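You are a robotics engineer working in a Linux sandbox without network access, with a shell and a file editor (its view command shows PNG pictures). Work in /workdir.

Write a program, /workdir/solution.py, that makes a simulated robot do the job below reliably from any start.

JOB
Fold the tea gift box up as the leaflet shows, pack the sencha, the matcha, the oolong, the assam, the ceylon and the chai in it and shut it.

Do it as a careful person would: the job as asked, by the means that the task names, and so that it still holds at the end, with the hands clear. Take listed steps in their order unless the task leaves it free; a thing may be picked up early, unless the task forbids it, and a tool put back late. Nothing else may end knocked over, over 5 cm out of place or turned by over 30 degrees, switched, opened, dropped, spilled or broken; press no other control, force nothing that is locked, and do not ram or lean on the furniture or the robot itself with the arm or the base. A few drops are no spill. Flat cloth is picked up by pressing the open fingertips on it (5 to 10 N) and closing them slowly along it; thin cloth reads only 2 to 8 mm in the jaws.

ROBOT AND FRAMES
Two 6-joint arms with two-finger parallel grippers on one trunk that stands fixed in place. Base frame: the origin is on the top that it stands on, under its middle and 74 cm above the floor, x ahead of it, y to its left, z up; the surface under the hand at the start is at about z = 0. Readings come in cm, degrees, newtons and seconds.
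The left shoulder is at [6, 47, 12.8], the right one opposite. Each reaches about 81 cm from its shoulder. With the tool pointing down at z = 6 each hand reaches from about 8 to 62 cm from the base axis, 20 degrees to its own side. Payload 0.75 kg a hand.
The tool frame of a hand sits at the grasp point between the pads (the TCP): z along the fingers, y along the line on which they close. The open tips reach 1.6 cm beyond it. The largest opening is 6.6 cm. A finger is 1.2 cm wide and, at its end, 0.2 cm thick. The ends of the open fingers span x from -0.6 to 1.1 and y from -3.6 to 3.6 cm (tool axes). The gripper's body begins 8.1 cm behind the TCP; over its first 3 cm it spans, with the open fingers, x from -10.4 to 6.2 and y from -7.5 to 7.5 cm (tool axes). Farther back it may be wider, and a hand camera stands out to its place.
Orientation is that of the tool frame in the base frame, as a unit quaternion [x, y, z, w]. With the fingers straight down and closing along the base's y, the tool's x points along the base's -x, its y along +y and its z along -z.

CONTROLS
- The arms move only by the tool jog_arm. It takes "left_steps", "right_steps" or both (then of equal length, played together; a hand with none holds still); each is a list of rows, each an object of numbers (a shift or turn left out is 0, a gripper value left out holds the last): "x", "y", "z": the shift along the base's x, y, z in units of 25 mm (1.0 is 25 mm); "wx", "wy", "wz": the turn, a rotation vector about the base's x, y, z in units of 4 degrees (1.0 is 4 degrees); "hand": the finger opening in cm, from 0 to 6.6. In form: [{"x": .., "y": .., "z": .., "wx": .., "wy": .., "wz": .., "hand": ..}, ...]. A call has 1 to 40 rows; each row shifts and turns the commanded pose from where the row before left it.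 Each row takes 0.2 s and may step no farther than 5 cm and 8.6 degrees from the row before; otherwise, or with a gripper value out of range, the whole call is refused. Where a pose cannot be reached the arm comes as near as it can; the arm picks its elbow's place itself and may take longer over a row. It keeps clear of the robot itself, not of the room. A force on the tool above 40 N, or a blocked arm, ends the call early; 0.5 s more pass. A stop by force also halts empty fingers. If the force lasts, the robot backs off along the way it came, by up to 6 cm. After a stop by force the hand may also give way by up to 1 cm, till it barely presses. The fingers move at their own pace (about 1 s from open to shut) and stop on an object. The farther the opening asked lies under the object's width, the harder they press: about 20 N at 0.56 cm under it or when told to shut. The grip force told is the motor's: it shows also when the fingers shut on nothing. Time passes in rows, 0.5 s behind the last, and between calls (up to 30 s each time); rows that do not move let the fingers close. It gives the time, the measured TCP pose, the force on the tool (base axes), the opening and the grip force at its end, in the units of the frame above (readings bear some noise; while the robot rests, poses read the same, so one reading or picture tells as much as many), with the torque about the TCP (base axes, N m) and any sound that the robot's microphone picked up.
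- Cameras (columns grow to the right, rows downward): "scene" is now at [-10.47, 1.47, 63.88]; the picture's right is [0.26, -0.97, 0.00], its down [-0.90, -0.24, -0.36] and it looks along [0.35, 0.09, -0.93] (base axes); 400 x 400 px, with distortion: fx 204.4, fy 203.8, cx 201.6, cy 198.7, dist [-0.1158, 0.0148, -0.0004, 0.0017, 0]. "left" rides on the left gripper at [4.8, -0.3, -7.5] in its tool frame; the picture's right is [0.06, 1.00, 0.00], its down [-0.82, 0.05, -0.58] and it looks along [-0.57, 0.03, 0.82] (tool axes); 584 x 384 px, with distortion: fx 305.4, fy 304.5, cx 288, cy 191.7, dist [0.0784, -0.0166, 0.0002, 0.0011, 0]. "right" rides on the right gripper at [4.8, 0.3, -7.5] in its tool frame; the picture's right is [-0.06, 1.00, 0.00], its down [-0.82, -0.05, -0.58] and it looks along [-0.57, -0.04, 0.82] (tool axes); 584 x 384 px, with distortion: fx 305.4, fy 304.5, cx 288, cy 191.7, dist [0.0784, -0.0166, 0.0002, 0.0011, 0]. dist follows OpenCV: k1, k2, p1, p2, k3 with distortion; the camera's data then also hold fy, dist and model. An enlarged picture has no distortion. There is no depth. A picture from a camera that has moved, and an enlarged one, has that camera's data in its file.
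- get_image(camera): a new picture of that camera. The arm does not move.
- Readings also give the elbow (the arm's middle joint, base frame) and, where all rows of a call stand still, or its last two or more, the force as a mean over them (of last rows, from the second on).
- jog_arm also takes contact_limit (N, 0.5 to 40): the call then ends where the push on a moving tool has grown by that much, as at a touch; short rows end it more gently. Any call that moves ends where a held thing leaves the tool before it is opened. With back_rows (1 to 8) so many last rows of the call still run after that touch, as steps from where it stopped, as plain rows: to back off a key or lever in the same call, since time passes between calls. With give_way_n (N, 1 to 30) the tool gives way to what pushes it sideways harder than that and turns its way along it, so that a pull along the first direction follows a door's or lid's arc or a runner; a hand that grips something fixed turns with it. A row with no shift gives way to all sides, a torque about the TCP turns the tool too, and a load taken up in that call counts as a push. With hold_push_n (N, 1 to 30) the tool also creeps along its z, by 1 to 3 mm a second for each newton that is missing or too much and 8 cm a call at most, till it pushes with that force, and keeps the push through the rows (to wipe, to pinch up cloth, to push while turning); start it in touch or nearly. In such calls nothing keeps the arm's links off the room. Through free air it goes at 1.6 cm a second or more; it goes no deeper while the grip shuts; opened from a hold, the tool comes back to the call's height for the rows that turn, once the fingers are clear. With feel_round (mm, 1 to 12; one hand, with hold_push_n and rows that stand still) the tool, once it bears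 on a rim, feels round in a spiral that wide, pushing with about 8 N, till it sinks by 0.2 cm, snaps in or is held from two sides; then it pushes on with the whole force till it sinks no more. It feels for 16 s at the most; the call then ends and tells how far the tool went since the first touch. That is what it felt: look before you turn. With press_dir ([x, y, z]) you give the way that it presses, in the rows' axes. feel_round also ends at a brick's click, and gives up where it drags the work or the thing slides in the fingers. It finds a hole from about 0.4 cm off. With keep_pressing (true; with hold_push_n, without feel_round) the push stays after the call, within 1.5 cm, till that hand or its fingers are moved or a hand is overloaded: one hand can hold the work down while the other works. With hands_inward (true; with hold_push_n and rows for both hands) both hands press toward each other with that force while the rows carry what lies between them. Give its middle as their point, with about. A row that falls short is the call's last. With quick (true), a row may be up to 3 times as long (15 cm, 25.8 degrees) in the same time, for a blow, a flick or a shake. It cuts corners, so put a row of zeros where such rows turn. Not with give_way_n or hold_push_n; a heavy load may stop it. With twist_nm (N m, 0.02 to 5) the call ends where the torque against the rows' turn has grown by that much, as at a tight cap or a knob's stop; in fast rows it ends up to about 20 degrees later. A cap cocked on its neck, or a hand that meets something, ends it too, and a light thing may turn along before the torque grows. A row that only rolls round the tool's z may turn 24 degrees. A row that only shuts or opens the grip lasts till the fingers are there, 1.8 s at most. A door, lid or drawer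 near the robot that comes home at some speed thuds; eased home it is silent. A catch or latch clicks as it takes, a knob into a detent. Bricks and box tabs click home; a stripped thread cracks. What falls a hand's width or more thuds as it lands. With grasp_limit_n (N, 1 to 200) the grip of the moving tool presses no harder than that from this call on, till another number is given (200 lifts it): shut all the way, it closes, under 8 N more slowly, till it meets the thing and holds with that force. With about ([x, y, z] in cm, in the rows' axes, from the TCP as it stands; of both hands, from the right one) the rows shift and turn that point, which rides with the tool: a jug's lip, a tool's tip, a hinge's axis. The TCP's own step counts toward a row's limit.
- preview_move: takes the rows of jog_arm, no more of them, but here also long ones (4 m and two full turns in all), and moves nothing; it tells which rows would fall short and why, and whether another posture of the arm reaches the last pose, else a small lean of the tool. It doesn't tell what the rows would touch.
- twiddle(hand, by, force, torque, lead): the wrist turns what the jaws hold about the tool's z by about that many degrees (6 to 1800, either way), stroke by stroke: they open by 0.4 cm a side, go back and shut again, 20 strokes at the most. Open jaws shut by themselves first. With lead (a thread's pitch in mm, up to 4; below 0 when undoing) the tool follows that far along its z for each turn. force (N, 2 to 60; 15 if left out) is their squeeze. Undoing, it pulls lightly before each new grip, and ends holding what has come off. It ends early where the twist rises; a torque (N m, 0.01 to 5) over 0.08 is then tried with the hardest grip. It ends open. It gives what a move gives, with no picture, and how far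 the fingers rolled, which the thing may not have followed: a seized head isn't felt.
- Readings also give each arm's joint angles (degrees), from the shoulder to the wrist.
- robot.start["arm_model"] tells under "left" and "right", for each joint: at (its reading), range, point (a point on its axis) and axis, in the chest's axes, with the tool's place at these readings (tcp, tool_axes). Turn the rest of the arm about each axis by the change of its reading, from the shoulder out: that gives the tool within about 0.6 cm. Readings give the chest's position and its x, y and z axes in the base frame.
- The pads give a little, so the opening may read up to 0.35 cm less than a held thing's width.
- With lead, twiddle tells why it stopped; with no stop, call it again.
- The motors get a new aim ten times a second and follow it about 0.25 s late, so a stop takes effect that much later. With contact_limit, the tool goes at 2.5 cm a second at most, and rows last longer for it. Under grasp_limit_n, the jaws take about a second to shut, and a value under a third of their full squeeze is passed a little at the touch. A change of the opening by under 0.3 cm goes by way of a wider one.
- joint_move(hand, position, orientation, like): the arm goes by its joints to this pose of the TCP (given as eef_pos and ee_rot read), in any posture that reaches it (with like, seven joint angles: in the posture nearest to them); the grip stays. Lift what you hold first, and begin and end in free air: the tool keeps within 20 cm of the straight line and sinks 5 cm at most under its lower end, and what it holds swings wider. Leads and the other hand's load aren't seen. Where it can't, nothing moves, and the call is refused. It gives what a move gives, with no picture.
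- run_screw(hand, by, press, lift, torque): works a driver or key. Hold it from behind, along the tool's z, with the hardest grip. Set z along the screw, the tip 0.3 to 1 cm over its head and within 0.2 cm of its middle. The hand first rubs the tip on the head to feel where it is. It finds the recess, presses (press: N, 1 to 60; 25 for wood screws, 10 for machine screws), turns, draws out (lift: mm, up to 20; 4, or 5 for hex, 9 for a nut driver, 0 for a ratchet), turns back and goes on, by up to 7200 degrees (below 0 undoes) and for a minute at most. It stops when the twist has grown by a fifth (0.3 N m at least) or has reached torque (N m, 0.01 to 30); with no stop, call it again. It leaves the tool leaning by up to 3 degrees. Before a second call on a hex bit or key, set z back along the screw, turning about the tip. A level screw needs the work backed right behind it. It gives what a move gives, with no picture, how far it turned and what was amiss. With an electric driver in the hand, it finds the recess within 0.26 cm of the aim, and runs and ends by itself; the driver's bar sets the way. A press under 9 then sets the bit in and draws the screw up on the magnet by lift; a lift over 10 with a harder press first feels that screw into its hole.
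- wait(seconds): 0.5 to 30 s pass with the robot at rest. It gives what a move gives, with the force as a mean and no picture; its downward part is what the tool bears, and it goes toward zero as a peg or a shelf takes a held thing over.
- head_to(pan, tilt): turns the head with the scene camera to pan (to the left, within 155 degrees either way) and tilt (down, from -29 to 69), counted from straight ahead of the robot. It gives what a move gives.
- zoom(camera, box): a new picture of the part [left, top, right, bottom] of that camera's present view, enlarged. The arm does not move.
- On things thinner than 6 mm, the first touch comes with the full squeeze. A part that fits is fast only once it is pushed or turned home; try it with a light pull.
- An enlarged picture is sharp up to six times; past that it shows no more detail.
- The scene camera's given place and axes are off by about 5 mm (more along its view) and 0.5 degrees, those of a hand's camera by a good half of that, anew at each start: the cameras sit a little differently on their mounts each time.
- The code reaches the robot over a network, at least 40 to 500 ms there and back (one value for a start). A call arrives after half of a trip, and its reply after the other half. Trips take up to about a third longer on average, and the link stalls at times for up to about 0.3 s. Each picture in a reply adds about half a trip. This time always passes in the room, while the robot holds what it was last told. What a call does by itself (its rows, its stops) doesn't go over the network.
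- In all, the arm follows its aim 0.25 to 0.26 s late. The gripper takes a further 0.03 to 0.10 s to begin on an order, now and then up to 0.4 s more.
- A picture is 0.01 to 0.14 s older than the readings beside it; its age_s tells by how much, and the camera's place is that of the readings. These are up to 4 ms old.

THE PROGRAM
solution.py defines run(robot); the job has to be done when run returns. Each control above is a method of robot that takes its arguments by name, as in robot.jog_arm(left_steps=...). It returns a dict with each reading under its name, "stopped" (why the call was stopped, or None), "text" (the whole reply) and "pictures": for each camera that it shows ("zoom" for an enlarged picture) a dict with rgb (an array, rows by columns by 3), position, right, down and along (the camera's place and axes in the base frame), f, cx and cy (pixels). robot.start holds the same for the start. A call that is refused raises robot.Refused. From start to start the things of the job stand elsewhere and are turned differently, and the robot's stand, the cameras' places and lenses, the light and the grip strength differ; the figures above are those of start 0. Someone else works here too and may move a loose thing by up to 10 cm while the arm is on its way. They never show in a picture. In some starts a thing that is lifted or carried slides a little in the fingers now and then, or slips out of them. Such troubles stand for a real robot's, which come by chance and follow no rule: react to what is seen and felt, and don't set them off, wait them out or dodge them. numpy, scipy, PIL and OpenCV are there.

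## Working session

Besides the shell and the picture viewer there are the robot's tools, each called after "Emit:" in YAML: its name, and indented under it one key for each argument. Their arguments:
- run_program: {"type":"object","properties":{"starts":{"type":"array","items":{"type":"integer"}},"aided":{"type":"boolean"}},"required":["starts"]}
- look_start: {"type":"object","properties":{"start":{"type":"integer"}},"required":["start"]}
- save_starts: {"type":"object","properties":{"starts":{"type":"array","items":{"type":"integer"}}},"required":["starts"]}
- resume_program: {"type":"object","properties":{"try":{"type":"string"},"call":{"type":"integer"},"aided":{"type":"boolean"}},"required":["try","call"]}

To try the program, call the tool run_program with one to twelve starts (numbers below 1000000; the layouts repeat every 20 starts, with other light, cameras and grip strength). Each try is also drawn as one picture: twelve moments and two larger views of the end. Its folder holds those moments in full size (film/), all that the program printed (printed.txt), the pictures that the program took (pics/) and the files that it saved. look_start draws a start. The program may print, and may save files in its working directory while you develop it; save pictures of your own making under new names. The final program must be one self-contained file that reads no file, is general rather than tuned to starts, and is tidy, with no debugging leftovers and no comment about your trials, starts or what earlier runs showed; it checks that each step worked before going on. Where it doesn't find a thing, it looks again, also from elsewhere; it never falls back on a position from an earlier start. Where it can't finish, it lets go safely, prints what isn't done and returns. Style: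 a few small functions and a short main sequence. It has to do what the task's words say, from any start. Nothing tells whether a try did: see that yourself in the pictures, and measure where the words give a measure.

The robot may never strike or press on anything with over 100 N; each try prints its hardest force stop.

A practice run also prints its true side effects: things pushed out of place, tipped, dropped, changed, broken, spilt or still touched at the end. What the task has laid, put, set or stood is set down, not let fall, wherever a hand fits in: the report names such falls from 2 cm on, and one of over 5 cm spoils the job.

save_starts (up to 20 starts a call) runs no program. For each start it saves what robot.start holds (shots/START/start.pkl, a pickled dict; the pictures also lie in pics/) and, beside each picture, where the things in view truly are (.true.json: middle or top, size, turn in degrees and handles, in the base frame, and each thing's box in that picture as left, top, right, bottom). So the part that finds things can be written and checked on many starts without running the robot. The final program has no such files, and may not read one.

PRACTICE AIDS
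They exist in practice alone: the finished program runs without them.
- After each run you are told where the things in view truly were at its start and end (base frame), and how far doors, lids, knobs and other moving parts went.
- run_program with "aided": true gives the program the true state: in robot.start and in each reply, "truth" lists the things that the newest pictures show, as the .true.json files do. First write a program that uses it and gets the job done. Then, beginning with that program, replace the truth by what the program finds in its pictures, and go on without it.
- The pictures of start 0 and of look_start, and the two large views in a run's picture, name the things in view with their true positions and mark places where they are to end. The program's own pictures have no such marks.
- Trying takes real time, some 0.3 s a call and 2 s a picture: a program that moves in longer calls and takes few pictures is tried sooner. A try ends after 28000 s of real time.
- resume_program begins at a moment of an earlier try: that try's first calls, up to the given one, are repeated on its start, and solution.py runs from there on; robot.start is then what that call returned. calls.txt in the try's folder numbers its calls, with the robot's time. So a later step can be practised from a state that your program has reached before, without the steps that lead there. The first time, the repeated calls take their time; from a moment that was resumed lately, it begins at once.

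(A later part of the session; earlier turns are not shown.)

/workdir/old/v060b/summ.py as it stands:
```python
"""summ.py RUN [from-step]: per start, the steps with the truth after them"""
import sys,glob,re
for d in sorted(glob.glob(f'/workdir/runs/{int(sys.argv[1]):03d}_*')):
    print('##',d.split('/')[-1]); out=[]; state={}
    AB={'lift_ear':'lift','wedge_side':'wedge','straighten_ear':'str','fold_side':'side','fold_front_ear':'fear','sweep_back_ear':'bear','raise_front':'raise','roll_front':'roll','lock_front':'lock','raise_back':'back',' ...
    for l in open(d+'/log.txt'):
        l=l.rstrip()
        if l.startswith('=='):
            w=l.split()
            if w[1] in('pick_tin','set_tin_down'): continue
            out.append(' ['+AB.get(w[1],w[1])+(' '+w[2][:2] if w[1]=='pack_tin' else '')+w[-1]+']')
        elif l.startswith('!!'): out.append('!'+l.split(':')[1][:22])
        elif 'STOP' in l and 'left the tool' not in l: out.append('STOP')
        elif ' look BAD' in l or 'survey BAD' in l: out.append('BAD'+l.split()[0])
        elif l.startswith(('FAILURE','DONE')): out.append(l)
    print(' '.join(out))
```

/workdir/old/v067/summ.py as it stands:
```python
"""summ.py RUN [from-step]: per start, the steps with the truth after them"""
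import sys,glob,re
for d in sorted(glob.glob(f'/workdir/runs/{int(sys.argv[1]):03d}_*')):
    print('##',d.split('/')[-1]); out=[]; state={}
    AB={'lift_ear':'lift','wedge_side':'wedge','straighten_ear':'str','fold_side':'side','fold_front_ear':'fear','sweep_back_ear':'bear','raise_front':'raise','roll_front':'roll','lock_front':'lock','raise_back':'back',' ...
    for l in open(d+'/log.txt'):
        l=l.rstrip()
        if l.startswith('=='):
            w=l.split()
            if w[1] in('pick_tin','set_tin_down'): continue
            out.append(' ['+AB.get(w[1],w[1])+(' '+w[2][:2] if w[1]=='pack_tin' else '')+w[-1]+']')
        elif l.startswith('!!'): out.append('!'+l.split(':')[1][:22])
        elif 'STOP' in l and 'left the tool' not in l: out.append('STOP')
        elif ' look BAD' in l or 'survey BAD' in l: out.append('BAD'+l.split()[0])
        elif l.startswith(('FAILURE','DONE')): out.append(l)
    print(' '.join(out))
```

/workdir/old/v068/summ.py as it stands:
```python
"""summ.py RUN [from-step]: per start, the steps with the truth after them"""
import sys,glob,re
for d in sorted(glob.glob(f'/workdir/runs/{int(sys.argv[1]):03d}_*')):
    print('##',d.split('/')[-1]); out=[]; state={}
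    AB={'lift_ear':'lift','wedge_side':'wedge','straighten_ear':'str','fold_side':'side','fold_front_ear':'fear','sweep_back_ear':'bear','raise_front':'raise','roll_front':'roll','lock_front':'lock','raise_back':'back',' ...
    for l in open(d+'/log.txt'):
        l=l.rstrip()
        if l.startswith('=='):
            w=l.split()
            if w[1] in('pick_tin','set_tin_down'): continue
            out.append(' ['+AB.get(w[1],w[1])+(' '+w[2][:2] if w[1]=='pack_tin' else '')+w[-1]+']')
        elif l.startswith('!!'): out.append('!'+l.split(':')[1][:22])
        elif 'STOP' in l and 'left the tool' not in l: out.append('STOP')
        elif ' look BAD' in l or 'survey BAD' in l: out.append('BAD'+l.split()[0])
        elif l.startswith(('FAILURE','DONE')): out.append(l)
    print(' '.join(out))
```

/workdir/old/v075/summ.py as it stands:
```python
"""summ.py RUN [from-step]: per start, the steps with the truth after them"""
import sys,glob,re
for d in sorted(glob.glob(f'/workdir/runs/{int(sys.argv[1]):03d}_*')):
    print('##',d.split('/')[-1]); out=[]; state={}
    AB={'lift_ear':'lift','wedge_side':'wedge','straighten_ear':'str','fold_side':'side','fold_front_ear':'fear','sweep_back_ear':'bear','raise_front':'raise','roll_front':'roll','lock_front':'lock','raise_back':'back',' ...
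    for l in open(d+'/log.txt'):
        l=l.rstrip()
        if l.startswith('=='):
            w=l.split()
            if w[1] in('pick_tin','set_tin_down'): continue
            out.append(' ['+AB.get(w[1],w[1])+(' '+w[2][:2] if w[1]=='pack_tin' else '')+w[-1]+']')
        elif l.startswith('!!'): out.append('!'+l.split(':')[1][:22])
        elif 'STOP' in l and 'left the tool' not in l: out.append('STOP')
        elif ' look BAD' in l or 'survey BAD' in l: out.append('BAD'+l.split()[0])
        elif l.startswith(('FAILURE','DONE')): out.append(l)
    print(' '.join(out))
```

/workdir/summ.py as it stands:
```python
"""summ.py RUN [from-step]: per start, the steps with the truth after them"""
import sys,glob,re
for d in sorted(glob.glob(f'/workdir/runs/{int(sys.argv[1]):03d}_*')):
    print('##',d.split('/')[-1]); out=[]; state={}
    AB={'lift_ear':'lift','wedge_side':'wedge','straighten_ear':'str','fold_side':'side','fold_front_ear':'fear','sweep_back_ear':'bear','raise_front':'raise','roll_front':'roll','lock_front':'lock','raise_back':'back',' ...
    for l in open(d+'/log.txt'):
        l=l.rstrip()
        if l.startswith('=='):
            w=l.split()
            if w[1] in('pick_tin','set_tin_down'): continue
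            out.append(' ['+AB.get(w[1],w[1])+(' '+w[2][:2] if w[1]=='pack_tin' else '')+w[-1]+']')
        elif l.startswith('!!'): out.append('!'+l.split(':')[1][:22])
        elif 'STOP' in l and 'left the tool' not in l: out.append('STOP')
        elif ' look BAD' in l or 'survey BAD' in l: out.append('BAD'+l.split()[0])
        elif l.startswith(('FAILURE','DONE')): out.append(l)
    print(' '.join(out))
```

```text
truly, parts that move: tea gift box left lid wing turns from 90 (shut) to 0 (open) degrees: 0 at the start, 0 to 170.9 on the way, 95.7 at the end; tea gift box left back ear turns from 90 (shut) to 0 (open) degrees: 0 at the start, -36.5 to 93.6 on the way, 89.4 at the end; tea gift box left side turns from 90 (shut) to 0 (open) degrees: -0 at the start, -0 to 148.8 on the way, 89.6 at the end; tea gift box lid turns from 90 (shut) to 0 (open) degrees: 0 at the start, -1.1 to 94 on the way, 93.8 at the end; tea gift box lid flap turns from 90 (shut) to 0 (open) degrees: -0.1 at the start, -0.1 to 116 on the way, 85.8 at the end; tea gift box back wall turns from 90 (shut) to 0 (open) degrees: 0 at the start, -4 to 90.6 on the way, 87.3 at the end; tea gift box right side turns from 90 (shut) to 0 (open) degrees: -0 at the start, -0 to 140.3 on the way, 89.6 at the end; tea gift box right front ear turns from 90 (shut) to 0 (open) degrees: -0 at the start, -12.3 to 105.7 on the way, 89.6 at the end

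start 171: the program ran to its end; ended at 784 s after 361 calls; force stops 0; side effects: none; picture: runs/090_start171/film.png
truly, at the start (base frame, cm): tea gift box middle [17.5, 3.8, 0.2], turned -98.0 degrees; sencha middle [7.2, 28.4, 1.0], turned -105.0 degrees; tea gift box inside top [17.6, 3.8, 0.3], turned -98.0 degrees; matcha middle [3.5, -15.3, 1.0], turned -119.0 degrees; oolong middle [13.8, 29.3, 1.0], turned -90.0 degrees; assam middle [13.1, -15.5, 1.0], turned -81.0 degrees; ceylon middle [19.6, 28.6, 1.0], turned -100.0 degrees; chai middle [21.5, -15.5, 1.0], turned -62.0 degrees; tea gift box back wall middle [26.3, 2.6, 0.2], turned to 0.0 degrees (shut 90.0, open 0.0); tea gift box lid middle [34.6, 1.4, 0.2], turned to 0.0 degrees (shut 90.0, open 0.0); tea gift box right back ear middle [24.7, -7.7, 0.2], turned to 0.0 degrees (shut 90.0, open 0.0); tea gift box right lid wing middle [33.5, -8.0, 0.2], turned to 0.0 degrees (shut 90.0, open 0.0); tea gift box left back ear middle [27.7, 12.9, 0.2], turned to 0.0 degrees (shut 90.0, open 0.0); tea gift box left lid wing middle [36.2, 10.6, 0.2], turned to 0.0 degrees (shut 90.0, open 0.0); tea gift box lid flap middle [42.5, 0.2, 0.2], turned to -0.1 degrees (shut 90.0, open 0.0); tea gift box right side middle [16.0, -6.5, 0.2], turned to -0.0 degrees (shut 90.0, open 0.0)
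truly, at the end (base frame, cm): tea gift box middle [13.4, 8.0, 0.2], turned -98.0 degrees; tea gift box inside top [13.5, 8.0, 0.3], turned -98.0 degrees; tea gift box left side middle [14.5, 16.1, 2.4], turned to 89.6 degrees (shut 90.0, open 0.0); tea gift box left lid wing middle [14.9, 15.4, 2.8], turned to 96.4 degrees (shut 90.0, open 0.0); tea gift box left back ear middle [20.4, 12.7, 2.4], turned to 90.2 degrees (shut 90.0, open 0.0); orange t-shirt middle [41.0, 52.4, 2.2], its own corners (two of the hem, then the upper outer ends) [[38.6, 57.4, 0.3], [41.6, 51.9, 0.2], [34.8, 49.1, 0.1], [52.5, 56.7, 0.2]], the middle of its top edge [44.5, 47.8, 0.2], 22% lying open; tea gift box right back ear middle [18.9, 1.6, 2.4], turned to 90.3 degrees (shut 90.0, open 0.0); tea gift box back wall middle [20.1, 7.1, 2.4], turned to 87.4 degrees (shut 90.0, open 0.0); tea gift box lid middle [14.1, 7.9, 4.5], turned to 94.2 degrees (shut 90.0, open 0.0); tea gift box right side middle [12.3, -0.1, 2.4], turned to 89.6 degrees (shut 90.0, open 0.0); tea gift box right lid wing middle [12.8, 0.5, 2.8], turned to 96.9 degrees (shut 90.0, open 0.0); tea gift box wall top middle [7.1, 8.9, 4.7], turned to 85.3 degrees (shut 90.0, open 0.0); tea gift box lid flap middle [7.9, 8.8, 2.5], turned to 85.4 degrees (shut 90.0, open 0.0); tea gift box inner wall middle [7.5, 8.8, 2.5], turned to 93.7 degrees (shut 90.0, open 0.0); tea gift box front wall middle [6.8, 8.9, 2.4], turned to 89.4 degrees (shut 90.0, open 0.0); teal shorts middle [16.3, 70.5, 1.8], its own corners (two of the hem, then the upper outer ends) [[10.8, 71.4, 0.1], [20.4, 72.1, 0.1], [27.8, 71.3, 0.2], [20.8, 67.9, 0.1]], the middle of its top edge [28.2, 65.2, 0.6], 41% lying open
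truly, parts that move: tea gift box back wall turns from 90 (shut) to 0 (open) degrees: 0 at the start, -2.3 to 90.6 on the way, 87.4 at the end; tea gift box lid turns from 90 (shut) to 0 (open) degrees: 0 at the start, -1 to 94.2 on the way, 94.2 at the end; tea gift box right back ear turns from 90 (shut) to 0 (open) degrees: 0 at the start, -24.7 to 95.7 on the way, 90.3 at the end; tea gift box right lid wing turns from 90 (shut) to 0 (open) degrees: 0 at the start, 0 to 172 on the way, 96.9 at the end; tea gift box left back ear turns from 90 (shut) to 0 (open) degrees: 0 at the start, -25.9 to 92.2 on the way, 90.2 at the end; tea gift box left lid wing turns from 90 (shut) to 0 (open) degrees: 0 at the start, 0 to 172 on the way, 96.4 at the end; tea gift box lid flap turns from 90 (shut) to 0 (open) degrees: -0.1 at the start, -0.1 to 119.7 on the way, 85.4 at the end; tea gift box right side turns from 90 (shut) to 0 (open) degrees: -0 at the start, -0 to 145.1 on the way, 89.6 at the end
```

```bash
cd /workdir; cat runs/090_start168/log.txt | cut -c1-220
```

```text
#1 4s  l -3.2,18.1,14.2 e -0.2,0.1,0.2 F 0,-0,3 | r -2.9,-18.0,14.3 e 0.1,0.0,0.3 F -2,-5,-2 | x=17.1 y=5.5 yaw=4
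#3 6s  l -6.0,10.9,10.4 e 0.0,-0.1,0.4 F 0,5,-0 | r -6.0,-11.1,10.2 e 0.0,-0.1,0.2 F -2,-6,-1 | 
#5 cal left shift -0.0,-0.9,-0.4,1.2,-1.3,0.5 stray -0.0,-0.0,-0.0,0.1,-0.1,0.0
#7 cal right shift -0.9,0.2,-0.0,0.9,-0.9,-1.1 stray -0.0,-0.0,-0.0,0.0,-0.1,-0.0
#8 10s  l -3.8,10.8,6.0 e 0.2,-0.2,-0.0 F 0,-0,3 | r -4.0,-11.0,6.1 e -0.0,0.0,0.1 F -2,-5,-0 | 
#9 cal left shift -0.1,-0.1,0.1,0.3,0.2,-0.2 stray -0.0,-0.0,0.0,0.1,-0.0,-0.0
#10 cal right shift -0.1,-0.1,0.1,0.4,-0.2,0.0 stray -0.0,-0.0,0.0,0.2,-0.2,-0.0
#11 14s  l -2.9,10.9,5.2 e 0.1,-0.1,0.2 F 3,-5,-1 | r -2.8,-11.0,4.9 e 0.2,0.0,-0.1 F 4,5,-2 | 
#12 cal left shift -0.0,0.0,-0.0,0.0,0.3,-0.3 stray -0.0,0.0,-0.0,0.0,0.1,-0.1
#13 cal right shift 0.1,-0.0,-0.0,-0.1,-0.1,-0.2 stray 0.0,-0.0,0.0,0.0,-0.1,-0.1
== wedge_side left #13
== lift_ear left #13
#14 18s  r 3.3,-3.1,0.3 e -0.2,-0.1,-0.0 F -1,1,20 | l 9.2,9.8,2.1 e -0.0,0.2,-0.1 F 1,-1,3 | 
#15 19s  r 3.3,-3.1,0.3 e -0.2,-0.1,-0.0 F 3,4,24 | 
#16 cal left shift -0.1,-0.1,0.1,0.0,-0.1,0.2 stray -0.0,0.0,0.0,0.1,-0.0,0.0
#17 21s  l 9.2,9.8,1.2 e -0.0,0.2,0.1 F -1,3,9 | 
#18 23s  l 9.0,9.0,1.2 e 0.0,-0.0,0.1 F 1,11,4 | 
#19 28s  l 7.8,8.2,4.6 e -0.1,-0.4,0.2 F 11,7,6 | y=5.3 yaw=5 LBE=35 LS=14
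#20 30s  l 11.1,13.0,2.8 e 0.1,0.0,0.2 F -4,3,1 w3.2 | LBE=13 LS=0
#21 look  | off yaw=-1 | unseen 
#22 32s  l 10.8,13.1,2.4 e -0.2,0.1,-0.2 F 5,-2,-3 w3.2 | 
#23 cal left shift -0.0,0.0,-0.0,0.2,0.1,-0.2 stray -0.0,0.0,-0.0,0.1,0.1,-0.1
#24 36s  l 6.3,10.9,1.3 e 1.3,0.2,0.1 F 9,-0,2 w3.2 | LBE=28 LS=2
  STOP stopped in row 14 (right hand): the force on the tool passed its limit at 40 N (the readings are from after the stop); the commanded pose is now the m
#25 39s  l 3.8,8.7,4.0 e 0.0,0.0,0.0 F -1,1,1 w3.2 | x=16.5 y=4.6 yaw=9 LBE=16 LS=58
!! wedge_side left: a move was stopped
== back_off left #25
#26 41s  l 5.8,12.0,10.4 e 0.1,-0.1,-0.0 F -0,-1,-5 w5.2 | y=4.2 yaw=10 LS=32
#27 43s  r 3.9,-6.0,6.9 e 0.1,-0.0,-0.4 F 3,6,-3 w3.2 | y=3.5 yaw=11
#28 45s  l 10.0,29.0,12.1 e 0.0,0.1,0.1 F 5,-2,-0 w5.2 | r 5.7,-28.7,12.5 e 0.1,0.3,0.5 F 4,4,0 w3.2 | 
#31 look BAD  | off LBE=10 LS=-11 | unseen 
== straighten_ear left #31
#32 52s  r 3.4,-3.1,0.3 e -0.1,-0.1,-0.0 F -2,-3,25 | y=3.7
  STOP stopped in row 16 (left hand): the force on the tool passed its limit at 40 N (the readings are from after the stop); the commanded pose is now the me
#33 56s  l 9.1,13.5,3.7 e 0.0,0.0,0.0 F 0,0,4 w3.6 | 
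!! straighten_ear left: a move was stopped
== back_off left #33
#34 58s  l 9.2,20.3,6.5 e 0.1,-0.2,0.2 F 4,-2,-4 w5.6 | 
#35 60s  r 4.5,-6.1,7.0 e 0.2,0.1,-0.1 F -0,-0,-4 w3.2 | x=16.7 y=3.0 yaw=12
#36 63s  l 14.3,29.3,12.1 e 0.4,0.1,0.1 F -4,2,-2 w5.6 | r 3.1,-27.5,12.7 e 0.1,0.3,0.7 F 5,3,0 w3.2 | 
#39 look  | off LBE=8 LS=-6 | unseen 
== straighten_ear left #39
#40 70s  r 3.4,-2.9,0.3 e -0.1,0.1,-0.0 F -2,-3,28 | 
  STOP stopped in row 15 (left hand): the force on the tool passed its limit at 40 N (the readings are from after the stop); the commanded pose is now the me
#41 73s  l 9.2,10.2,2.7 e 0.0,0.0,0.0 F -1,-0,4 w3.6 | 
!! straighten_ear left: a move was stopped
== back_off left #41
#42 75s  l 9.2,16.8,6.0 e -0.0,-0.2,0.1 F 3,-3,-4 w5.6 | 
#43 77s  r 4.6,-5.8,7.0 e 0.3,0.2,-0.1 F -0,0,-4 w3.2 | x=17.0 y=2.3 yaw=13
#44 80s  l 14.6,29.7,12.3 e 0.3,0.1,0.3 F -2,3,-3 w5.6 | r 2.7,-27.0,12.6 e 0.1,0.2,0.6 F 5,3,-1 w3.2 | 
#47 look  | off LBE=4 LS=-5 | unseen 
== straighten_ear left #47
#48 86s  r 3.3,-2.8,0.3 e -0.2,0.2,-0.0 F -1,-3,26 | y=2.5
  STOP stopped in row 15 (left hand): the force on the tool passed its limit at 40 N (the readings are from after the stop); the commanded pose is now the me
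#49 90s  l 9.2,10.8,2.6 e 0.0,0.0,0.0 F 2,-1,1 w3.6 | 
!! straighten_ear left: a move was stopped
== back_off left #49
#50 92s  l 9.4,17.4,6.2 e 0.2,-0.1,0.2 F 3,-3,-5 w5.6 | 
#51 94s  r 4.5,-5.8,7.1 e 0.2,0.1,0.1 F 0,-0,-4 w3.2 | y=1.8 yaw=14
#52 97s  l 15.1,29.9,12.4 e 0.2,0.0,0.4 F -3,2,-3 w5.6 | r 2.1,-26.3,12.5 e 0.2,0.3,0.5 F 5,3,0 w3.2 | 
#55 look  | off LBE=5 LS=-4 | unseen 
FAILURE the left back ear panel won't fold
```

```bash
cd /workdir && python3 summ.py 090 | cut -c1-260 | head -70
```

```text
## 090_start160
 [wedge#13]  [lift#13]  [str#27]  [side#31]  [seesaw#39]  [side#51]  [fear#62]  [fear#71]  [raise#80]  [roll#94]  [lock#101]  [bear#114]  [bear#119]  [back#126]  [flap#138]  [wing#147]  [wing#155]  [tin se#168]  [tin ma#183]  [tin oo#198]  [tin as#213]  [tin c
## 090_start161
 [wedge#13]  [lift#13]  [lift#21] BAD#28 STOP ! a move was stopped  [back_off#31]  [wedge#37] BAD#43  [str#43]  [side#47]  [seesaw#56]  [side#68]  [fear#79]  [fear#88]  [raise#98]  [roll#110]  [lock#117]  [bear#130]  [bear#134]  [back#141]  [flap#151]  [wing#1
## 090_start162
 [wedge#13]  [lift#13]  [lift#21]  [str#34]  [side#38]  [seesaw#47]  [side#59]  [fear#70]  [fear#79]  [raise#89]  [roll#104]  [lock#111]  [bear#123]  [bear#129]  [back#135]  [flap#147]  [wing#157]  [wing#167]  [tin se#181]  [tin ma#198]  [tin oo#213]  [tin as#
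## 090_start163
 [wedge#13]  [lift#13]  [lift#21] BAD#28 BAD#34  [str#34]  [side#38]  [seesaw#47]  [side#60]  [fear#71]  [fear#80]  [raise#89]  [roll#101]  [lock#108]  [bear#121]  [bear#127]  [back#133]  [flap#145]  [wing#155]  [wing#163]  [tin se#176] STOP ! a move was stopp
## 090_start164
 [wedge#13]  [lift#13]  [str#27]  [side#31]  [seesaw#38]  [side#50]  [fear#61]  [fear#70]  [raise#80]  [roll#95]  [lock#103]  [bear#116]  [bear#123]  [back#130]  [flap#142]  [wing#153]  [wing#161]  [put_back#172]  [tin se#180]  [tin ma#195]  [tin oo#210]  [tin
## 090_start165
 [wedge#13]  [lift#13]  [str#27]  [side#31]  [seesaw#38]  [side#50]  [fear#61]  [fear#70]  [raise#80]  [roll#95]  [lock#102]  [bear#115]  [bear#121]  [back#127]  [flap#139]  [wing#149]  [wing#159]  [tin se#172]  [tin ma#187]  [tin oo#202]  [tin as#217] ! the t
## 090_start166
 [wedge#13]  [lift#13]  [str#27]  [side#31]  [seesaw#38]  [side#50]  [fear#61]  [fear#70]  [raise#79]  [roll#92]  [lock#100]  [bear#113]  [bear#120]  [back#127]  [flap#139]  [wing#150]  [wing#160]  [tin se#173] ! a move was stopped  [back_off#177]  [tin ma#204
## 090_start167
 [wedge#13]  [lift#13]  [str#27]  [side#31]  [seesaw#40]  [side#52]  [fear#63]  [fear#72]  [raise#81]  [roll#95]  [lock#102]  [bear#115]  [bear#120]  [back#124]  [flap#134]  [wing#144]  [wing#152]  [tin se#165]  [tin ma#188]  [tin oo#203]  [tin as#218]  [tin c
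## 090_start168
 [wedge#13]  [lift#13] STOP ! a move was stopped  [back_off#25] BAD#31  [str#31] STOP ! a move was stopped  [back_off#33]  [str#39] STOP ! a move was stopped  [back_off#41]  [str#47] STOP ! a move was stopped  [back_off#49] FAILURE the left back ear panel won'
## 090_start169
 [wedge#13]  [lift#13]  [str#27]  [side#31]  [seesaw#38]  [side#50]  [fear#61]  [fear#70]  [raise#80]  [roll#93]  [lock#101]  [bear#114]  [bear#120]  [back#127]  [flap#139]  [wing#149]  [wing#157]  [tin se#171]  [tin ma#184]  [tin oo#199]  [tin as#214]  [tin c
## 090_start170
 [wedge#13]  [lift#13]  [str#27]  [side#31]  [seesaw#40]  [side#52]  [fear#63]  [fear#72]  [raise#82]  [roll#96]  [lock#103]  [bear#116]  [bear#122]  [back#128]  [flap#140]  [wing#149]  [wing#157]  [put_back#167]  [tin se#175]  [tin ma#190]  [tin oo#205]  [tin
## 090_start171
 [wedge#13]  [lift#13]  [str#27]  [side#31]  [seesaw#38]  [side#50]  [fear#61]  [fear#70]  [raise#79]  [roll#93]  [lock#100]  [bear#113]  [bear#119]  [back#125]  [flap#137]  [wing#146]  [wing#157]  [tin se#168]  [tin ma#183]  [tin oo#198]  [tin as#213]  [tin c
```

```bash
cd /workdir && for s in 161 163; do echo "#### $s"; awk '/== wedge_side/{p=1} /== fold_side/{p=0} p' runs/090_start$s/log.txt | cut -c1-190; done
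```

```text
#### 161
== wedge_side left #13
== lift_ear left #13
#14 20s  r 3.1,-3.1,0.3 e -0.4,-0.1,-0.0 F 1,6,20 | l 9.3,9.7,2.0 e 0.0,0.1,-0.2 F 0,-1,3 | 
#15 21s  r 3.1,-3.1,0.3 e -0.4,-0.1,-0.0 F 4,8,25 | 
#16 cal left shift -0.1,-0.0,0.1,0.2,-0.2,0.2 stray -0.0,0.0,0.0,0.0,-0.0,0.1
#17 23s  l 9.2,9.7,1.1 e -0.0,0.1,0.1 F -1,3,14 | 
#18 25s  l 9.1,9.0,1.1 e 0.1,-0.1,0.1 F -0,12,8 | 
#19 30s  l 5.3,7.0,4.1 e -2.6,-1.6,-0.2 F 2,-4,-3 | LBE=4
#20 32s  l 11.0,13.0,2.7 e 0.0,-0.0,0.1 F -4,2,1 w3.2 | 
#21 look  | off LBE=-2 | unseen 
== lift_ear left #21
#22 36s  l 9.2,9.6,2.1 e -0.1,0.0,-0.1 F 2,0,3 | 
#23 cal left shift -0.1,0.1,-0.0,-0.2,-0.0,0.1 stray -0.1,0.1,0.0,-0.1,-0.0,0.1
#24 38s  l 9.1,9.6,1.1 e -0.1,0.0,0.1 F 1,2,11 | y=8.8
#25 40s  l 9.0,9.0,1.1 e 0.0,-0.1,0.1 F -3,15,8 | 
#26 45s  l 5.5,7.3,4.0 e -2.4,-1.4,-0.3 F 2,-3,-3 | x=16.5 yaw=4 LBE=84 LS=3
#27 47s  l 11.0,12.9,2.8 e 0.0,-0.1,0.2 F -5,2,2 w3.2 | LBE=40 LS=1
#28 look BAD  | off LBE=-12 | unseen 
#29 49s  l 11.1,13.0,2.4 e 0.1,-0.0,-0.2 F 4,-2,-2 w3.2 | 
#30 cal left shift -0.1,-0.0,0.0,0.3,0.1,-0.4 stray -0.1,0.0,0.0,0.0,0.1,-0.2
  STOP stopped in row 16 (left hand): the arm was blocked (hand on something outside); the commanded pose is now the measured one
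#31 54s  l 9.8,12.2,2.2 e 0.0,0.0,0.0 F -5,4,1 w3.2 | x=16.0 y=8.3 yaw=6 LBE=34 LS=9
!! wedge_side left: a move was stopped
== back_off left #31
#32 56s  l 13.1,16.2,7.5 e 0.4,-0.4,-0.1 F -0,0,-4 w5.2 | y=8.1 yaw=7 LS=0
#33 58s  r 4.0,-6.1,6.3 e 0.2,0.3,-0.8 F 4,8,-2 w3.2 | y=7.1 yaw=9
#34 60s  l 9.6,24.7,12.2 e 0.4,-0.2,0.2 F 5,-1,-1 w5.2 | r 5.9,-32.8,12.4 e 0.3,0.2,0.4 F 6,4,0 w3.2 | 
#37 look  | off LBE=-6 LS=2 | unseen 
== wedge_side left #37
#38 68s  r 3.3,-2.7,0.3 e -0.2,0.3,0.0 F 1,0,30 | l 10.9,13.0,2.1 e -0.1,0.0,-0.6 F 2,0,2 w3.2 | y=7.6 yaw=8
#39 cal left shift 0.0,-0.0,0.0,-0.0,0.0,0.1 stray -0.0,-0.0,0.0,0.0,0.1,-0.0
#40 72s  l 6.3,10.6,1.2 e 1.3,-0.1,0.0 F 11,3,8 w3.2 | LBE=53
#41 78s  l 2.8,7.6,3.7 e 2.1,0.5,-0.5 F 9,13,4 w3.4 | x=14.6 y=7.0 yaw=17 LS=93
#42 80s  l 2.4,9.9,8.0 e -0.0,0.1,-0.5 F -1,-1,-4 w3.2 | LBE=40 LS=51
#43 look BAD  | off LBE=-11 | unseen 
== straighten_ear left #43
#43 80s   | 
#44 84s  l 8.9,8.7,2.6 e 0.0,0.0,-0.4 F -0,5,0 w3.6 | 
#45 85s  l 8.8,8.5,2.7 e -0.0,-0.2,-0.3 F -0,2,2 w0.2 | LBE=29
#46 92s  l 9.2,10.6,6.6 e 0.0,0.0,-0.2 F 0,0,-4 w2.6 | yaw=18 LBE=6
#47 look  | off  | unseen 
#### 163
== wedge_side left #13
== lift_ear left #13
#14 18s  r 3.6,-3.4,0.3 e 0.1,-0.4,-0.0 F 1,5,20 | l 9.5,9.5,2.0 e 0.3,-0.0,-0.1 F 1,-1,3 | 
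#15 19s  r 3.6,-3.4,0.3 e 0.1,-0.4,-0.0 F -0,-0,22 | 
#16 cal left shift -0.1,0.1,0.0,0.1,0.1,0.0 stray -0.1,0.0,-0.0,-0.1,0.1,-0.0
#17 21s  l 9.4,9.6,1.2 e 0.2,0.1,0.2 F -3,4,15 | 
#18 23s  l 9.2,9.0,1.2 e 0.2,-0.1,0.1 F 0,11,6 | 
#19 27s  l 4.7,6.4,3.8 e -3.3,-2.2,-0.7 F 3,-3,-3 | LBE=5
#20 30s  l 11.1,12.9,2.6 e 0.1,-0.1,-0.1 F -5,1,1 w3.2 | 
#21 look  | off LBE=-2 | unseen 
== lift_ear left #21
#22 34s  l 9.1,9.4,2.0 e -0.2,-0.2,-0.1 F 0,-0,2 | 
#23 cal left shift -0.0,0.0,-0.0,0.0,-0.0,0.0 stray -0.1,0.0,-0.0,-0.1,0.1,-0.0
#24 36s  l 9.0,9.4,1.2 e -0.2,-0.1,0.1 F -2,5,16 | 
#25 38s  l 9.0,9.0,1.2 e -0.0,-0.0,0.1 F -1,12,5 | 
#26 42s  l 6.2,7.7,4.0 e -1.6,-1.0,-0.3 F 5,-3,-3 | LBE=75 LS=4
#27 44s  l 11.0,13.1,2.8 e 0.0,0.1,0.2 F -4,1,1 w3.2 | LBE=35 LS=2
#28 look BAD  | off LBE=-10 | unseen 
#29 45s  l 10.9,13.1,2.4 e -0.1,0.1,-0.2 F 5,-1,-3 w3.2 | 
#30 cal left shift -0.0,0.0,-0.0,0.1,0.1,-0.1 stray -0.0,0.0,-0.0,-0.1,0.2,-0.1
#31 50s  l 5.9,10.9,1.3 e 0.9,0.2,0.1 F 10,-1,2 w3.2 | LS=5
#32 56s  l 2.5,7.5,4.3 e 1.7,0.4,0.1 F 6,7,-3 w3.4 | x=15.0 y=10.1 yaw=1 LBE=44 LS=88
#33 58s  l 2.6,9.7,8.5 e 0.2,0.0,0.1 F 0,-1,-4 w3.2 | LBE=35 LS=47
#34 look BAD  | off x=-0.2 LBE=-13 LS=-2 | unseen 
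== straighten_ear left #34
#34 58s   | 
#35 62s  l 9.2,9.0,3.0 e 0.2,-0.1,0.3 F -2,4,2 w3.6 | 
#36 63s  l 9.2,9.0,2.8 e 0.2,-0.1,0.0 F -3,1,1 w0.2 | LBE=23 LS=46
#37 69s  l 9.1,10.7,6.8 e -0.1,0.1,-0.0 F 1,-1,-5 w2.6 | LBE=4 LS=47
#38 look  | off yaw=1 LBE=2 LS=-3 | unseen 
```

```bash
cd /workdir && awk '/== put_back/{p=1} /== pack_tin/{p=0} p' runs/090_start164/log.txt | cut -c1-190; echo ...; awk '/== shut_lid/{p=1} p' runs/090_start164/log.txt | cut -c1-190 | head -60
```

```text
== put_back left #172
#173 486s  l 0.8,8.1,2.6 e 0.8,-0.1,0.1 F -0,-1,3 w3.6 | r 11.6,-32.8,12.5 e 0.4,0.0,0.5 F 4,3,0 | 
#174 488s  l 0.7,8.1,2.4 e 0.7,-0.0,-0.1 F 2,-3,1 w0.2 | y=9.5 yaw=-1 LS=91
#175 491s  l 1.7,9.6,7.4 e 0.8,0.2,0.4 F 1,-1,-4 w2.6 | y=10.4 yaw=-4
#176 494s  l 10.4,25.2,12.6 e 0.0,0.0,0.6 F -3,0,-3 w2.6 | r 11.6,-32.8,12.4 e 0.4,0.0,0.4 F 4,2,0 | 
#177 look  | off  | unseen 
#178 497s  l 8.9,24.7,12.6 e 0.1,0.1,0.6 F -4,1,-3 w2.6 | r 13.4,-33.3,12.4 e 0.4,0.0,0.4 F 4,4,1 | 
#179 look  | off  | unseen 
#180 survey  se(-11.6,19.5) ma(-7.6,-22.1) oo(-0.9,19.9) as(-0.9,-21.8) ce(7.4,19.6) ch(7.3,-19.4)
...
== shut_lid left #349
  TEXT ['right hand out of reach, approached as far as the arm can: row 5 (row 5: joint 6 at its end (1 is at the shoulder); short by 0.9 cm and 3.0 degrees)']
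#350 815s  l -15.1,2.0,9.4 e 0.0,0.0,0.0 F -0,0,3 w4.5 | r 24.7,-3.4,10.6 e 0.0,0.0,0.0 F 5,0,-1 | 
!! shut_lid left: a move was stopped
== back_off left #350
#351 818s  l -17.2,3.7,17.1 e 0.2,0.1,0.7 F 1,-0,-3 w6.4 | 
#352 820s  r 26.6,-7.4,17.6 e 0.2,-0.1,0.8 F -1,0,-4 w3.2 | 
#353 822s  l -24.3,1.2,12.5 e 0.2,0.1,0.5 F 0,1,1 w6.4 | r 33.1,4.3,12.7 e -0.3,-0.1,0.7 F 2,-2,0 w3.2 | 
#356 look BAD  | off yaw=-360 lid=2 | unseen back=16
== shut_lid left #356
  TEXT ['right hand out of reach, approached as far as the arm can: row 5 (row 5: joint 6 at its end (1 is at the shoulder); short by 1.6 cm and 6.0 degrees)']
#357 835s  l -15.2,2.3,9.3 e 0.0,0.0,0.0 F -0,0,4 w6.4 | r 25.2,-3.3,11.0 e 0.0,0.0,0.0 F 3,0,-0 | 
!! shut_lid left: a move was stopped
== back_off left #357
#358 837s  l -17.2,3.7,16.9 e 0.2,-0.2,0.6 F 0,-0,-4 w6.4 | 
#359 840s  r 27.0,-6.9,18.3 e 0.1,0.2,1.0 F -0,1,-4 w3.2 | 
#360 842s  l -24.3,0.9,12.6 e 0.3,-0.2,0.6 F 1,4,1 w6.4 | r 33.0,4.5,12.7 e -0.3,0.1,0.7 F 4,-1,-2 w3.2 | 
#363 look BAD  | off yaw=-360 lid=2 | unseen back=16
== shut_lid left #363
  TEXT ['right hand out of reach, approached as far as the arm can: row 5 (row 5: joint 6 at its end (1 is at the shoulder); short by 1.5 cm and 6.0 degrees)']
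#364 854s  l -15.0,2.2,9.9 e 0.0,0.0,0.0 F 0,0,2 w6.4 | r 25.4,-3.3,10.9 e 0.0,0.0,0.0 F 4,-0,-2 | 
!! shut_lid left: a move was stopped
== back_off left #364
#365 857s  l -17.3,3.7,16.8 e 0.0,-0.1,-0.0 F 1,-0,-3 w6.4 | 
#366 859s  r 27.1,-7.0,17.8 e -0.0,0.0,0.6 F -1,1,-4 w3.2 | 
#367 861s  l -24.5,1.1,12.2 e 0.1,0.0,0.2 F -0,0,2 w6.4 | r 32.9,4.5,12.6 e -0.5,0.1,0.6 F 3,-2,-2 w3.2 | 
#370 look BAD  | off yaw=-360 lid=2 | unseen back=16
== shut_lid left #370
  TEXT ['right hand out of reach, approached as far as the arm can: row 5 (row 5: joint 6 at its end (1 is at the shoulder); short by 1.6 cm and 6.0 degrees)']
#371 874s  l -15.1,2.2,9.7 e 0.0,0.0,0.0 F 0,1,3 w6.4 | r 25.2,-3.2,10.8 e 0.0,0.0,0.0 F 4,-0,-2 | 
!! shut_lid left: a move was stopped
== back_off left #371
#372 876s  l -17.4,3.8,16.8 e -0.0,-0.0,0.1 F 1,-0,-4 w6.4 | 
#373 879s  r 26.9,-7.0,17.8 e 0.0,-0.0,0.7 F -0,1,-3 w3.2 | 
#374 881s  l -24.5,0.9,12.3 e 0.1,-0.1,0.3 F 2,3,1 w6.4 | r 32.8,4.2,12.7 e -0.5,-0.2,0.7 F 3,-3,-3 w3.2 | 
#377 look BAD  | off yaw=-360 lid=2 | unseen back=16
== shut_lid left #377
  TEXT ['right hand out of reach, approached as far as the arm can: row 5 (row 5: joint 6 at its end (1 is at the shoulder); short by 0.9 cm and 3.0 degrees)']
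#378 894s  l -15.2,2.1,9.5 e 0.0,0.0,0.0 F -0,1,3 w6.4 | r 25.0,-3.7,10.8 e 0.0,0.0,0.0 F 4,0,-1 | 
!! shut_lid left: a move was stopped
== back_off left #378
#379 897s  l -17.2,3.6,16.8 e 0.2,-0.1,0.3 F -0,0,-4 w6.4 | 
#380 899s  r 26.5,-7.4,17.7 e -0.2,0.1,0.7 F -1,-1,-3 w3.2 | 
#381 901s  l -24.5,1.0,12.3 e 0.1,-0.0,0.3 F 0,1,2 w6.4 | r 32.7,4.4,12.6 e -0.6,0.0,0.6 F 3,-2,-0 w3.2 | 
#384 look BAD  | off yaw=-360 lid=2 | unseen back=16
FAILURE the lid won't stay down
```

```bash
cd /workdir && awk '/== pack_tin/{p=1} /== shut_lid/{p=0} p' runs/090_start164/log.txt | cut -c1-170 | grep -n -v '^#[0-9]* look  | off  ' | awk 'NR>55' | head -150
```

```text
58:#234 599s  r 2.4,-4.3,2.8 e -0.0,0.1,-0.8 F 3,6,1 w3.6 | 
59:#235 600s  r 2.4,-4.3,2.8 e -0.0,0.1,-0.9 F 0,2,-0 w3.6 | 
60:#236 602s  r 2.5,-4.5,1.2 e 0.1,-0.2,0.2 F -1,4,12 w3.6 | 
61:#237 605s  r 2.5,-4.4,6.7 e 0.1,-0.0,-0.3 F 0,-0,-4 w4.4 | y=11.0 yaw=-4
62:#238 609s  l 9.4,23.3,12.6 e 0.2,-0.3,0.6 F 3,0,1 w4.4 | r 12.4,-34.3,12.4 e -0.5,0.0,0.4 F 4,4,0 w4.4 | 
64:#240 survey  se(-2.4,5.0) ma(-2.3,-4.5) oo(2.2,4.3) as(2.7,-4.5) ce(7.7,19.0) ch(7.5,-19.9)
65:== pack_tin ceylon #240
66:== pick_tin left #240
67:#242 615s  l 8.1,18.5,4.0 e 0.3,-0.3,0.4 F 1,-1,3 w5.6 | 
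68:#244 617s  l 7.7,18.7,1.0 e 0.1,0.0,0.4 F 0,-1,4 w5.6 | 
69:#245 619s  l 7.7,18.7,0.8 e 0.1,0.0,0.2 F -2,1,10 w3.6 | 
70:== set_tin_down left #245
71:#246 621s  l 7.6,18.4,6.9 e 0.0,-0.3,0.1 F 1,-1,-4 w3.6 | 
72:#247 623s  l -1.7,0.4,6.8 e 0.3,0.2,-0.1 F -1,5,-2 w3.6 | 
73:#248 625s  l -1.8,0.3,3.4 e 0.3,0.1,-0.2 F 0,-2,3 w3.6 | 
74:#249 626s  l -2.0,0.2,3.4 e 0.1,0.0,-0.3 F -0,0,2 w3.6 | 
75:#250 627s  l -2.1,0.3,3.4 e -0.0,0.1,-0.3 F -0,1,-0 w3.6 | 
76:#251 630s  l -2.1,0.1,1.3 e -0.0,-0.1,0.3 F -0,2,11 w3.6 | 
77:#252 632s  l -2.0,0.1,7.1 e 0.1,-0.1,0.2 F -0,0,-4 w4.5 | 
78:#253 635s  l 9.3,23.4,12.5 e 0.2,-0.5,0.5 F -3,1,-3 w4.5 | r 12.7,-33.9,12.4 e -0.5,-0.0,0.4 F 2,2,-0 w4.4 | 
80:#255 survey  se(-2.4,5.0) ma(-2.2,-4.5) oo(2.3,4.3) as(2.6,-4.5) ce(-2.2,0.4) ch(7.6,-20.0)
81:== pack_tin chai #255
82:== pick_tin right #255
83:#257 641s  r 7.0,-19.8,4.1 e -0.3,-0.2,0.5 F 1,0,2 w5.6 | 
84:#259 643s  r 7.3,-20.0,1.1 e -0.1,-0.1,0.5 F -1,1,3 w5.6 | 
85:#260 646s  r 7.4,-20.0,1.0 e -0.1,-0.1,0.3 F -2,-4,6 w3.6 | 
86:== set_tin_down right #260
87:#261 647s  r 7.7,-19.9,6.6 e 0.2,-0.0,-0.0 F -0,1,-5 w3.6 | 
88:  TEXT ['right hand out of reach, approached as far as the arm can: row 7 (row 7: the arm is stretched; short by 0.5 cm and 1.0 degrees)']
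89:#262 650s  r 1.9,-1.5,4.4 e 0.0,0.0,0.0 F -0,-5,0 w3.6 | 
90:!! set_tin_down right: a move was stopped
91:== set_tin_down right #262
92:#263 652s  r 1.2,-4.3,3.2 e -0.8,-2.8,-3.8 F -1,-2,10 w3.6 | 
93:#264 654s  r 7.2,-19.9,6.4 e -0.2,-0.1,-0.2 F 2,7,0 w3.6 | x=13.6 y=9.3 yaw=-5
94:#265 656s  r 7.2,-20.1,3.5 e -0.3,-0.3,0.1 F 0,1,1 w3.6 | 
95:#266 657s  r 7.2,-20.1,3.1 e -0.3,-0.3,-0.2 F 0,-2,1 w3.6 | 
96:#267 658s  r 7.2,-20.2,3.1 e -0.2,-0.4,-0.2 F -1,0,1 w3.6 | 
97:#268 660s  r 7.5,-20.0,0.9 e 0.1,-0.1,0.3 F -0,-1,18 w3.6 | 
98:#269 662s  r 7.4,-20.1,6.3 e -0.0,-0.2,-0.4 F 1,1,-4 w4.5 | 
99:== back_off right #269
100:#270 665s  r 7.6,-19.8,13.8 e 0.1,0.1,-0.3 F 1,1,-4 w6.5 | 
101:#271 668s  l 10.4,25.0,20.3 e 0.0,-0.3,0.4 F -0,-0,-2 w6.5 | 
102:#272 670s  l 8.9,23.6,12.1 e -0.2,-0.3,0.1 F 2,0,3 w6.5 | r 13.3,-34.0,12.2 e -0.0,-0.1,0.2 F 5,4,2 w6.5 | 
103:#275 673s  l 8.9,23.7,11.8 e -0.2,-0.3,-0.2 F -1,-0,2 w6.5 | r 13.4,-34.0,11.6 e 0.1,-0.1,-0.4 F -1,-0,2 w6.5 | 
105:#277 survey  se(-2.5,5.1) ma(-2.5,-4.5) oo(2.2,4.4) as(2.5,-5.9) ce(-2.3,0.5) ch(7.7,-18.2)
106:== pick_tin right #277
107:#279 680s  r 7.4,-18.2,2.5 e 0.0,-0.3,-1.2 F 0,1,3 w5.5 | 
108:#281 682s  r 7.5,-18.6,-0.1 e 0.0,-0.4,-0.7 F -0,-2,13 w5.5 | 
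109:#282 684s  r 7.2,-18.4,-0.1 e -0.2,-0.1,-0.8 F -0,3,6 w3.6 | 
110:== set_tin_down right #282
111:#283 686s  r 7.6,-18.6,7.0 e 0.1,-0.4,-0.8 F -0,1,-4 w3.6 | 
112:#284 689s  r 2.5,0.1,6.3 e 0.1,0.1,-0.6 F -1,-13,-2 w3.6 | 
113:#285 690s  r 2.4,0.0,2.4 e -0.0,0.0,-1.2 F 1,11,2 w3.6 | 
114:#286 691s  r 2.3,-0.1,2.3 e -0.1,-0.1,-1.3 F 1,10,-1 w3.6 | 
115:#287 692s  r 2.3,-0.1,2.3 e -0.1,-0.1,-1.4 F 1,14,-0 w3.6 | 
116:#288 695s  r 2.3,-0.2,0.2 e -0.1,-0.2,-0.7 F -1,2,2 w3.6 | 
117:#289 697s  r 2.2,-0.2,6.5 e -0.2,-0.2,-0.5 F -0,-8,-2 w4.5 | y=9.5
118:#290 700s  l 7.8,25.5,11.9 e -0.4,-0.2,-0.1 F -3,-0,-3 w6.5 | r 13.3,-32.4,12.2 e -0.3,-0.3,0.2 F 4,4,-0 w4.5 | 
119:#291 look  | off x=-0.2 | unseen 
120:#292 survey  se(-2.4,5.1) ma(-2.4,-4.5) oo(2.3,4.4) as(2.5,-5.8) ce(-2.4,0.6) ch(2.6,-0.1)
121:== pack_tin sencha #292
122:== pick_tin left #292
123:#294 707s  l -2.5,5.4,3.5 e -0.2,0.2,-0.2 F 0,-2,6 w4.6 | 
124:#296 709s  l -2.1,4.8,1.4 e 0.1,0.0,0.8 F -3,9,29 w4.7 | x=13.3 y=9.8 yaw=-3
125:#297 711s  l -2.1,4.9,0.7 e 0.0,0.1,0.0 F -2,6,16 w3.6 | 
126:== set_tin_down left #297
127:#298 713s  l -2.2,4.9,6.6 e -0.0,0.1,-0.3 F 0,-0,-5 w3.6 | 
128:#299 715s  l -2.1,4.5,6.9 e -0.1,0.0,-0.1 F -2,6,-1 w3.6 | 
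129:#300 716s  l -2.0,4.4,3.6 e 0.1,-0.1,-0.1 F 0,-2,3 w3.6 | 
130:#301 718s  l -2.0,4.5,1.3 e 0.1,-0.0,0.4 F -1,5,18 w3.6 | 
131:#302 721s  l -2.0,4.7,7.0 e 0.1,0.2,0.0 F -0,-1,-4 w4.5 | x=13.5 y=10.0 LS=89
132:#303 724s  l 8.4,25.4,11.9 e 0.2,-0.2,-0.1 F -4,1,-1 w4.5 | r 13.2,-32.7,12.2 e -0.4,-0.5,0.2 F 1,1,-1 w4.5 | 
133:#304 look  | off back=-2 | unseen 
134:#305 survey  se(-2.1,4.5) ma(-2.5,-4.6) oo(2.2,3.9) as(2.4,-6.0) ce(-2.5,-0.2) ch(2.4,-0.2)
135:== pack_tin assam #305
136:== pick_tin left #305
137:#307 730s  l 2.2,-6.0,3.6 e -0.2,-0.1,-0.1 F 0,-1,3 w5.5 | 
138:#309 732s  l 3.1,-6.4,0.6 e 0.2,0.0,-0.0 F -0,-1,2 w5.5 | 
139:#310 734s  l 3.0,-6.4,0.5 e 0.2,0.0,-0.2 F 1,-3,4 w3.9 | y=10.3 yaw=-2
140:== set_tin_down left #310
141:#311 736s  l 2.9,-6.2,6.8 e 0.1,0.3,-0.4 F -0,-0,-6 w3.9 | x=13.2 yaw=-1
142:#312 739s  l 2.3,-4.5,6.6 e -0.1,0.0,-0.3 F 3,-9,-3 w3.9 | x=17.9 y=12.1 yaw=-46
143:#313 741s  l 2.3,-4.6,3.8 e -0.1,-0.1,0.1 F 0,-0,1 w3.9 | yaw=-47
144:#314 743s  l 2.3,-4.4,0.7 e -0.1,0.1,-0.3 F 1,-1,3 w3.9 | 
145:#315 745s  l 2.4,-4.5,6.7 e 0.0,-0.0,-0.2 F 0,0,-4 w4.4 | 
146:#316 748s  l 8.8,24.4,12.3 e -0.4,-0.4,0.3 F 4,-2,-0 w4.4 | r 12.5,-33.4,12.2 e -0.2,-0.2,0.2 F -3,-3,-2 w4.5 | 
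147:#319 look  | off x=-0.2 | unseen back=16
148:#320 survey  se(-2.0,4.7) ma(-2.5,-4.6) oo(2.4,4.0) as(2.5,-6.0) ce(-2.4,-0.0) ch(2.5,-0.2)
149:== pick_tin left #320
150:#322 758s  l 2.5,-6.1,3.6 e 0.0,-0.2,-0.0 F 1,-0,2 w5.6 | 
151:#324 760s  l 2.7,-6.2,0.7 e -0.0,-0.0,0.0 F 1,-0,3 w5.6 | 
152:#325 766s  l 2.7,-6.2,0.6 e -0.0,-0.0,-0.0 F 1,-0,5 w3.9 | x=18.1 y=12.3
153:== set_tin_down left #325
154:#326 768s  l 2.6,-6.1,6.9 e -0.1,0.0,-0.1 F 1,-1,-6 w3.9 | 
155:#327 771s  l 2.4,-4.6,6.6 e -0.0,-0.1,-0.3 F 7,-3,-2 w3.9 | x=22.2 y=9.5 yaw=267
156:#328 773s  l 2.4,-4.4,4.0 e 0.0,0.1,0.3 F 1,-1,2 w3.9 | x=22.4
157:#329 774s  l 2.4,-4.4,3.8 e 0.0,0.1,0.1 F 1,-0,1 w3.9 | 
158:#330 776s  l 2.4,-4.4,0.9 e -0.0,0.1,-0.0 F 1,-0,2 w3.9 | yaw=268
159:#331 778s  l 2.4,-4.5,7.0 e -0.0,-0.0,0.0 F 2,-0,-3 w4.4 | y=9.7
160:#332 782s  l -11.9,18.7,12.1 e 0.1,-0.7,0.1 F 5,1,-0 w4.4 | r 30.8,-20.0,12.1 e 0.1,-0.2,0.1 F 1,5,1 w4.5 | 
161:#335 look BAD  | off x=-0.1 yaw=-361 | unseen back=17
162:#336 survey  se(-2.1,4.7) ma(-2.6,-4.4) oo(2.2,4.2) as(2.3,-5.9) ce(-2.5,0.1) ch(2.4,0.1)
163:== pick_tin left #336
164:#338 792s  l 2.5,-5.9,3.7 e 0.2,-0.2,0.1 F 1,0,3 w4.6 | 
165:#340 795s  l 3.1,-5.6,0.8 e 0.2,-0.1,0.2 F -1,0,5 w4.6 | x=22.2 y=9.4 yaw=269 RBE=82
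166:#341 796s  l 3.0,-5.7,0.7 e 0.2,-0.1,0.0 F 1,0,5 w3.6 | 
167:== set_tin_down left #341
168:#342 798s  l 2.7,-5.7,6.7 e -0.1,-0.1,-0.2 F 1,-0,-5 w3.6 | 
169:#343 801s  l 2.3,-4.2,7.0 e -0.1,0.2,0.0 F -7,-2,-1 w3.6 | 
170:#344 803s  l 2.3,-4.2,3.6 e -0.1,0.2,-0.0 F 1,-0,2 w3.6 | 
171:#345 805s  l 2.2,-4.1,1.0 e -0.2,0.3,0.1 F 1,2,7 w3.6 | 
172:#346 807s  l 2.2,-4.2,6.8 e -0.2,0.1,-0.1 F 1,2,-4 w4.5 | x=21.7 y=9.6 yaw=267
173:#347 810s  l -24.6,-0.1,12.2 e -0.0,-0.4,0.2 F 3,4,-0 w4.5 | r 33.7,3.5,12.0 e 0.3,-0.2,0.0 F 3,-2,-3 w4.5 | 
174:#348 look BAD  | off y=0.1 yaw=-360 | unseen back=16
175:#349 survey  se(-2.0,4.8) ma(-2.5,-4.3) oo(2.3,4.7) as(1.9,-4.0) ce(-2.5,0.1) ch(2.5,0.8)
```

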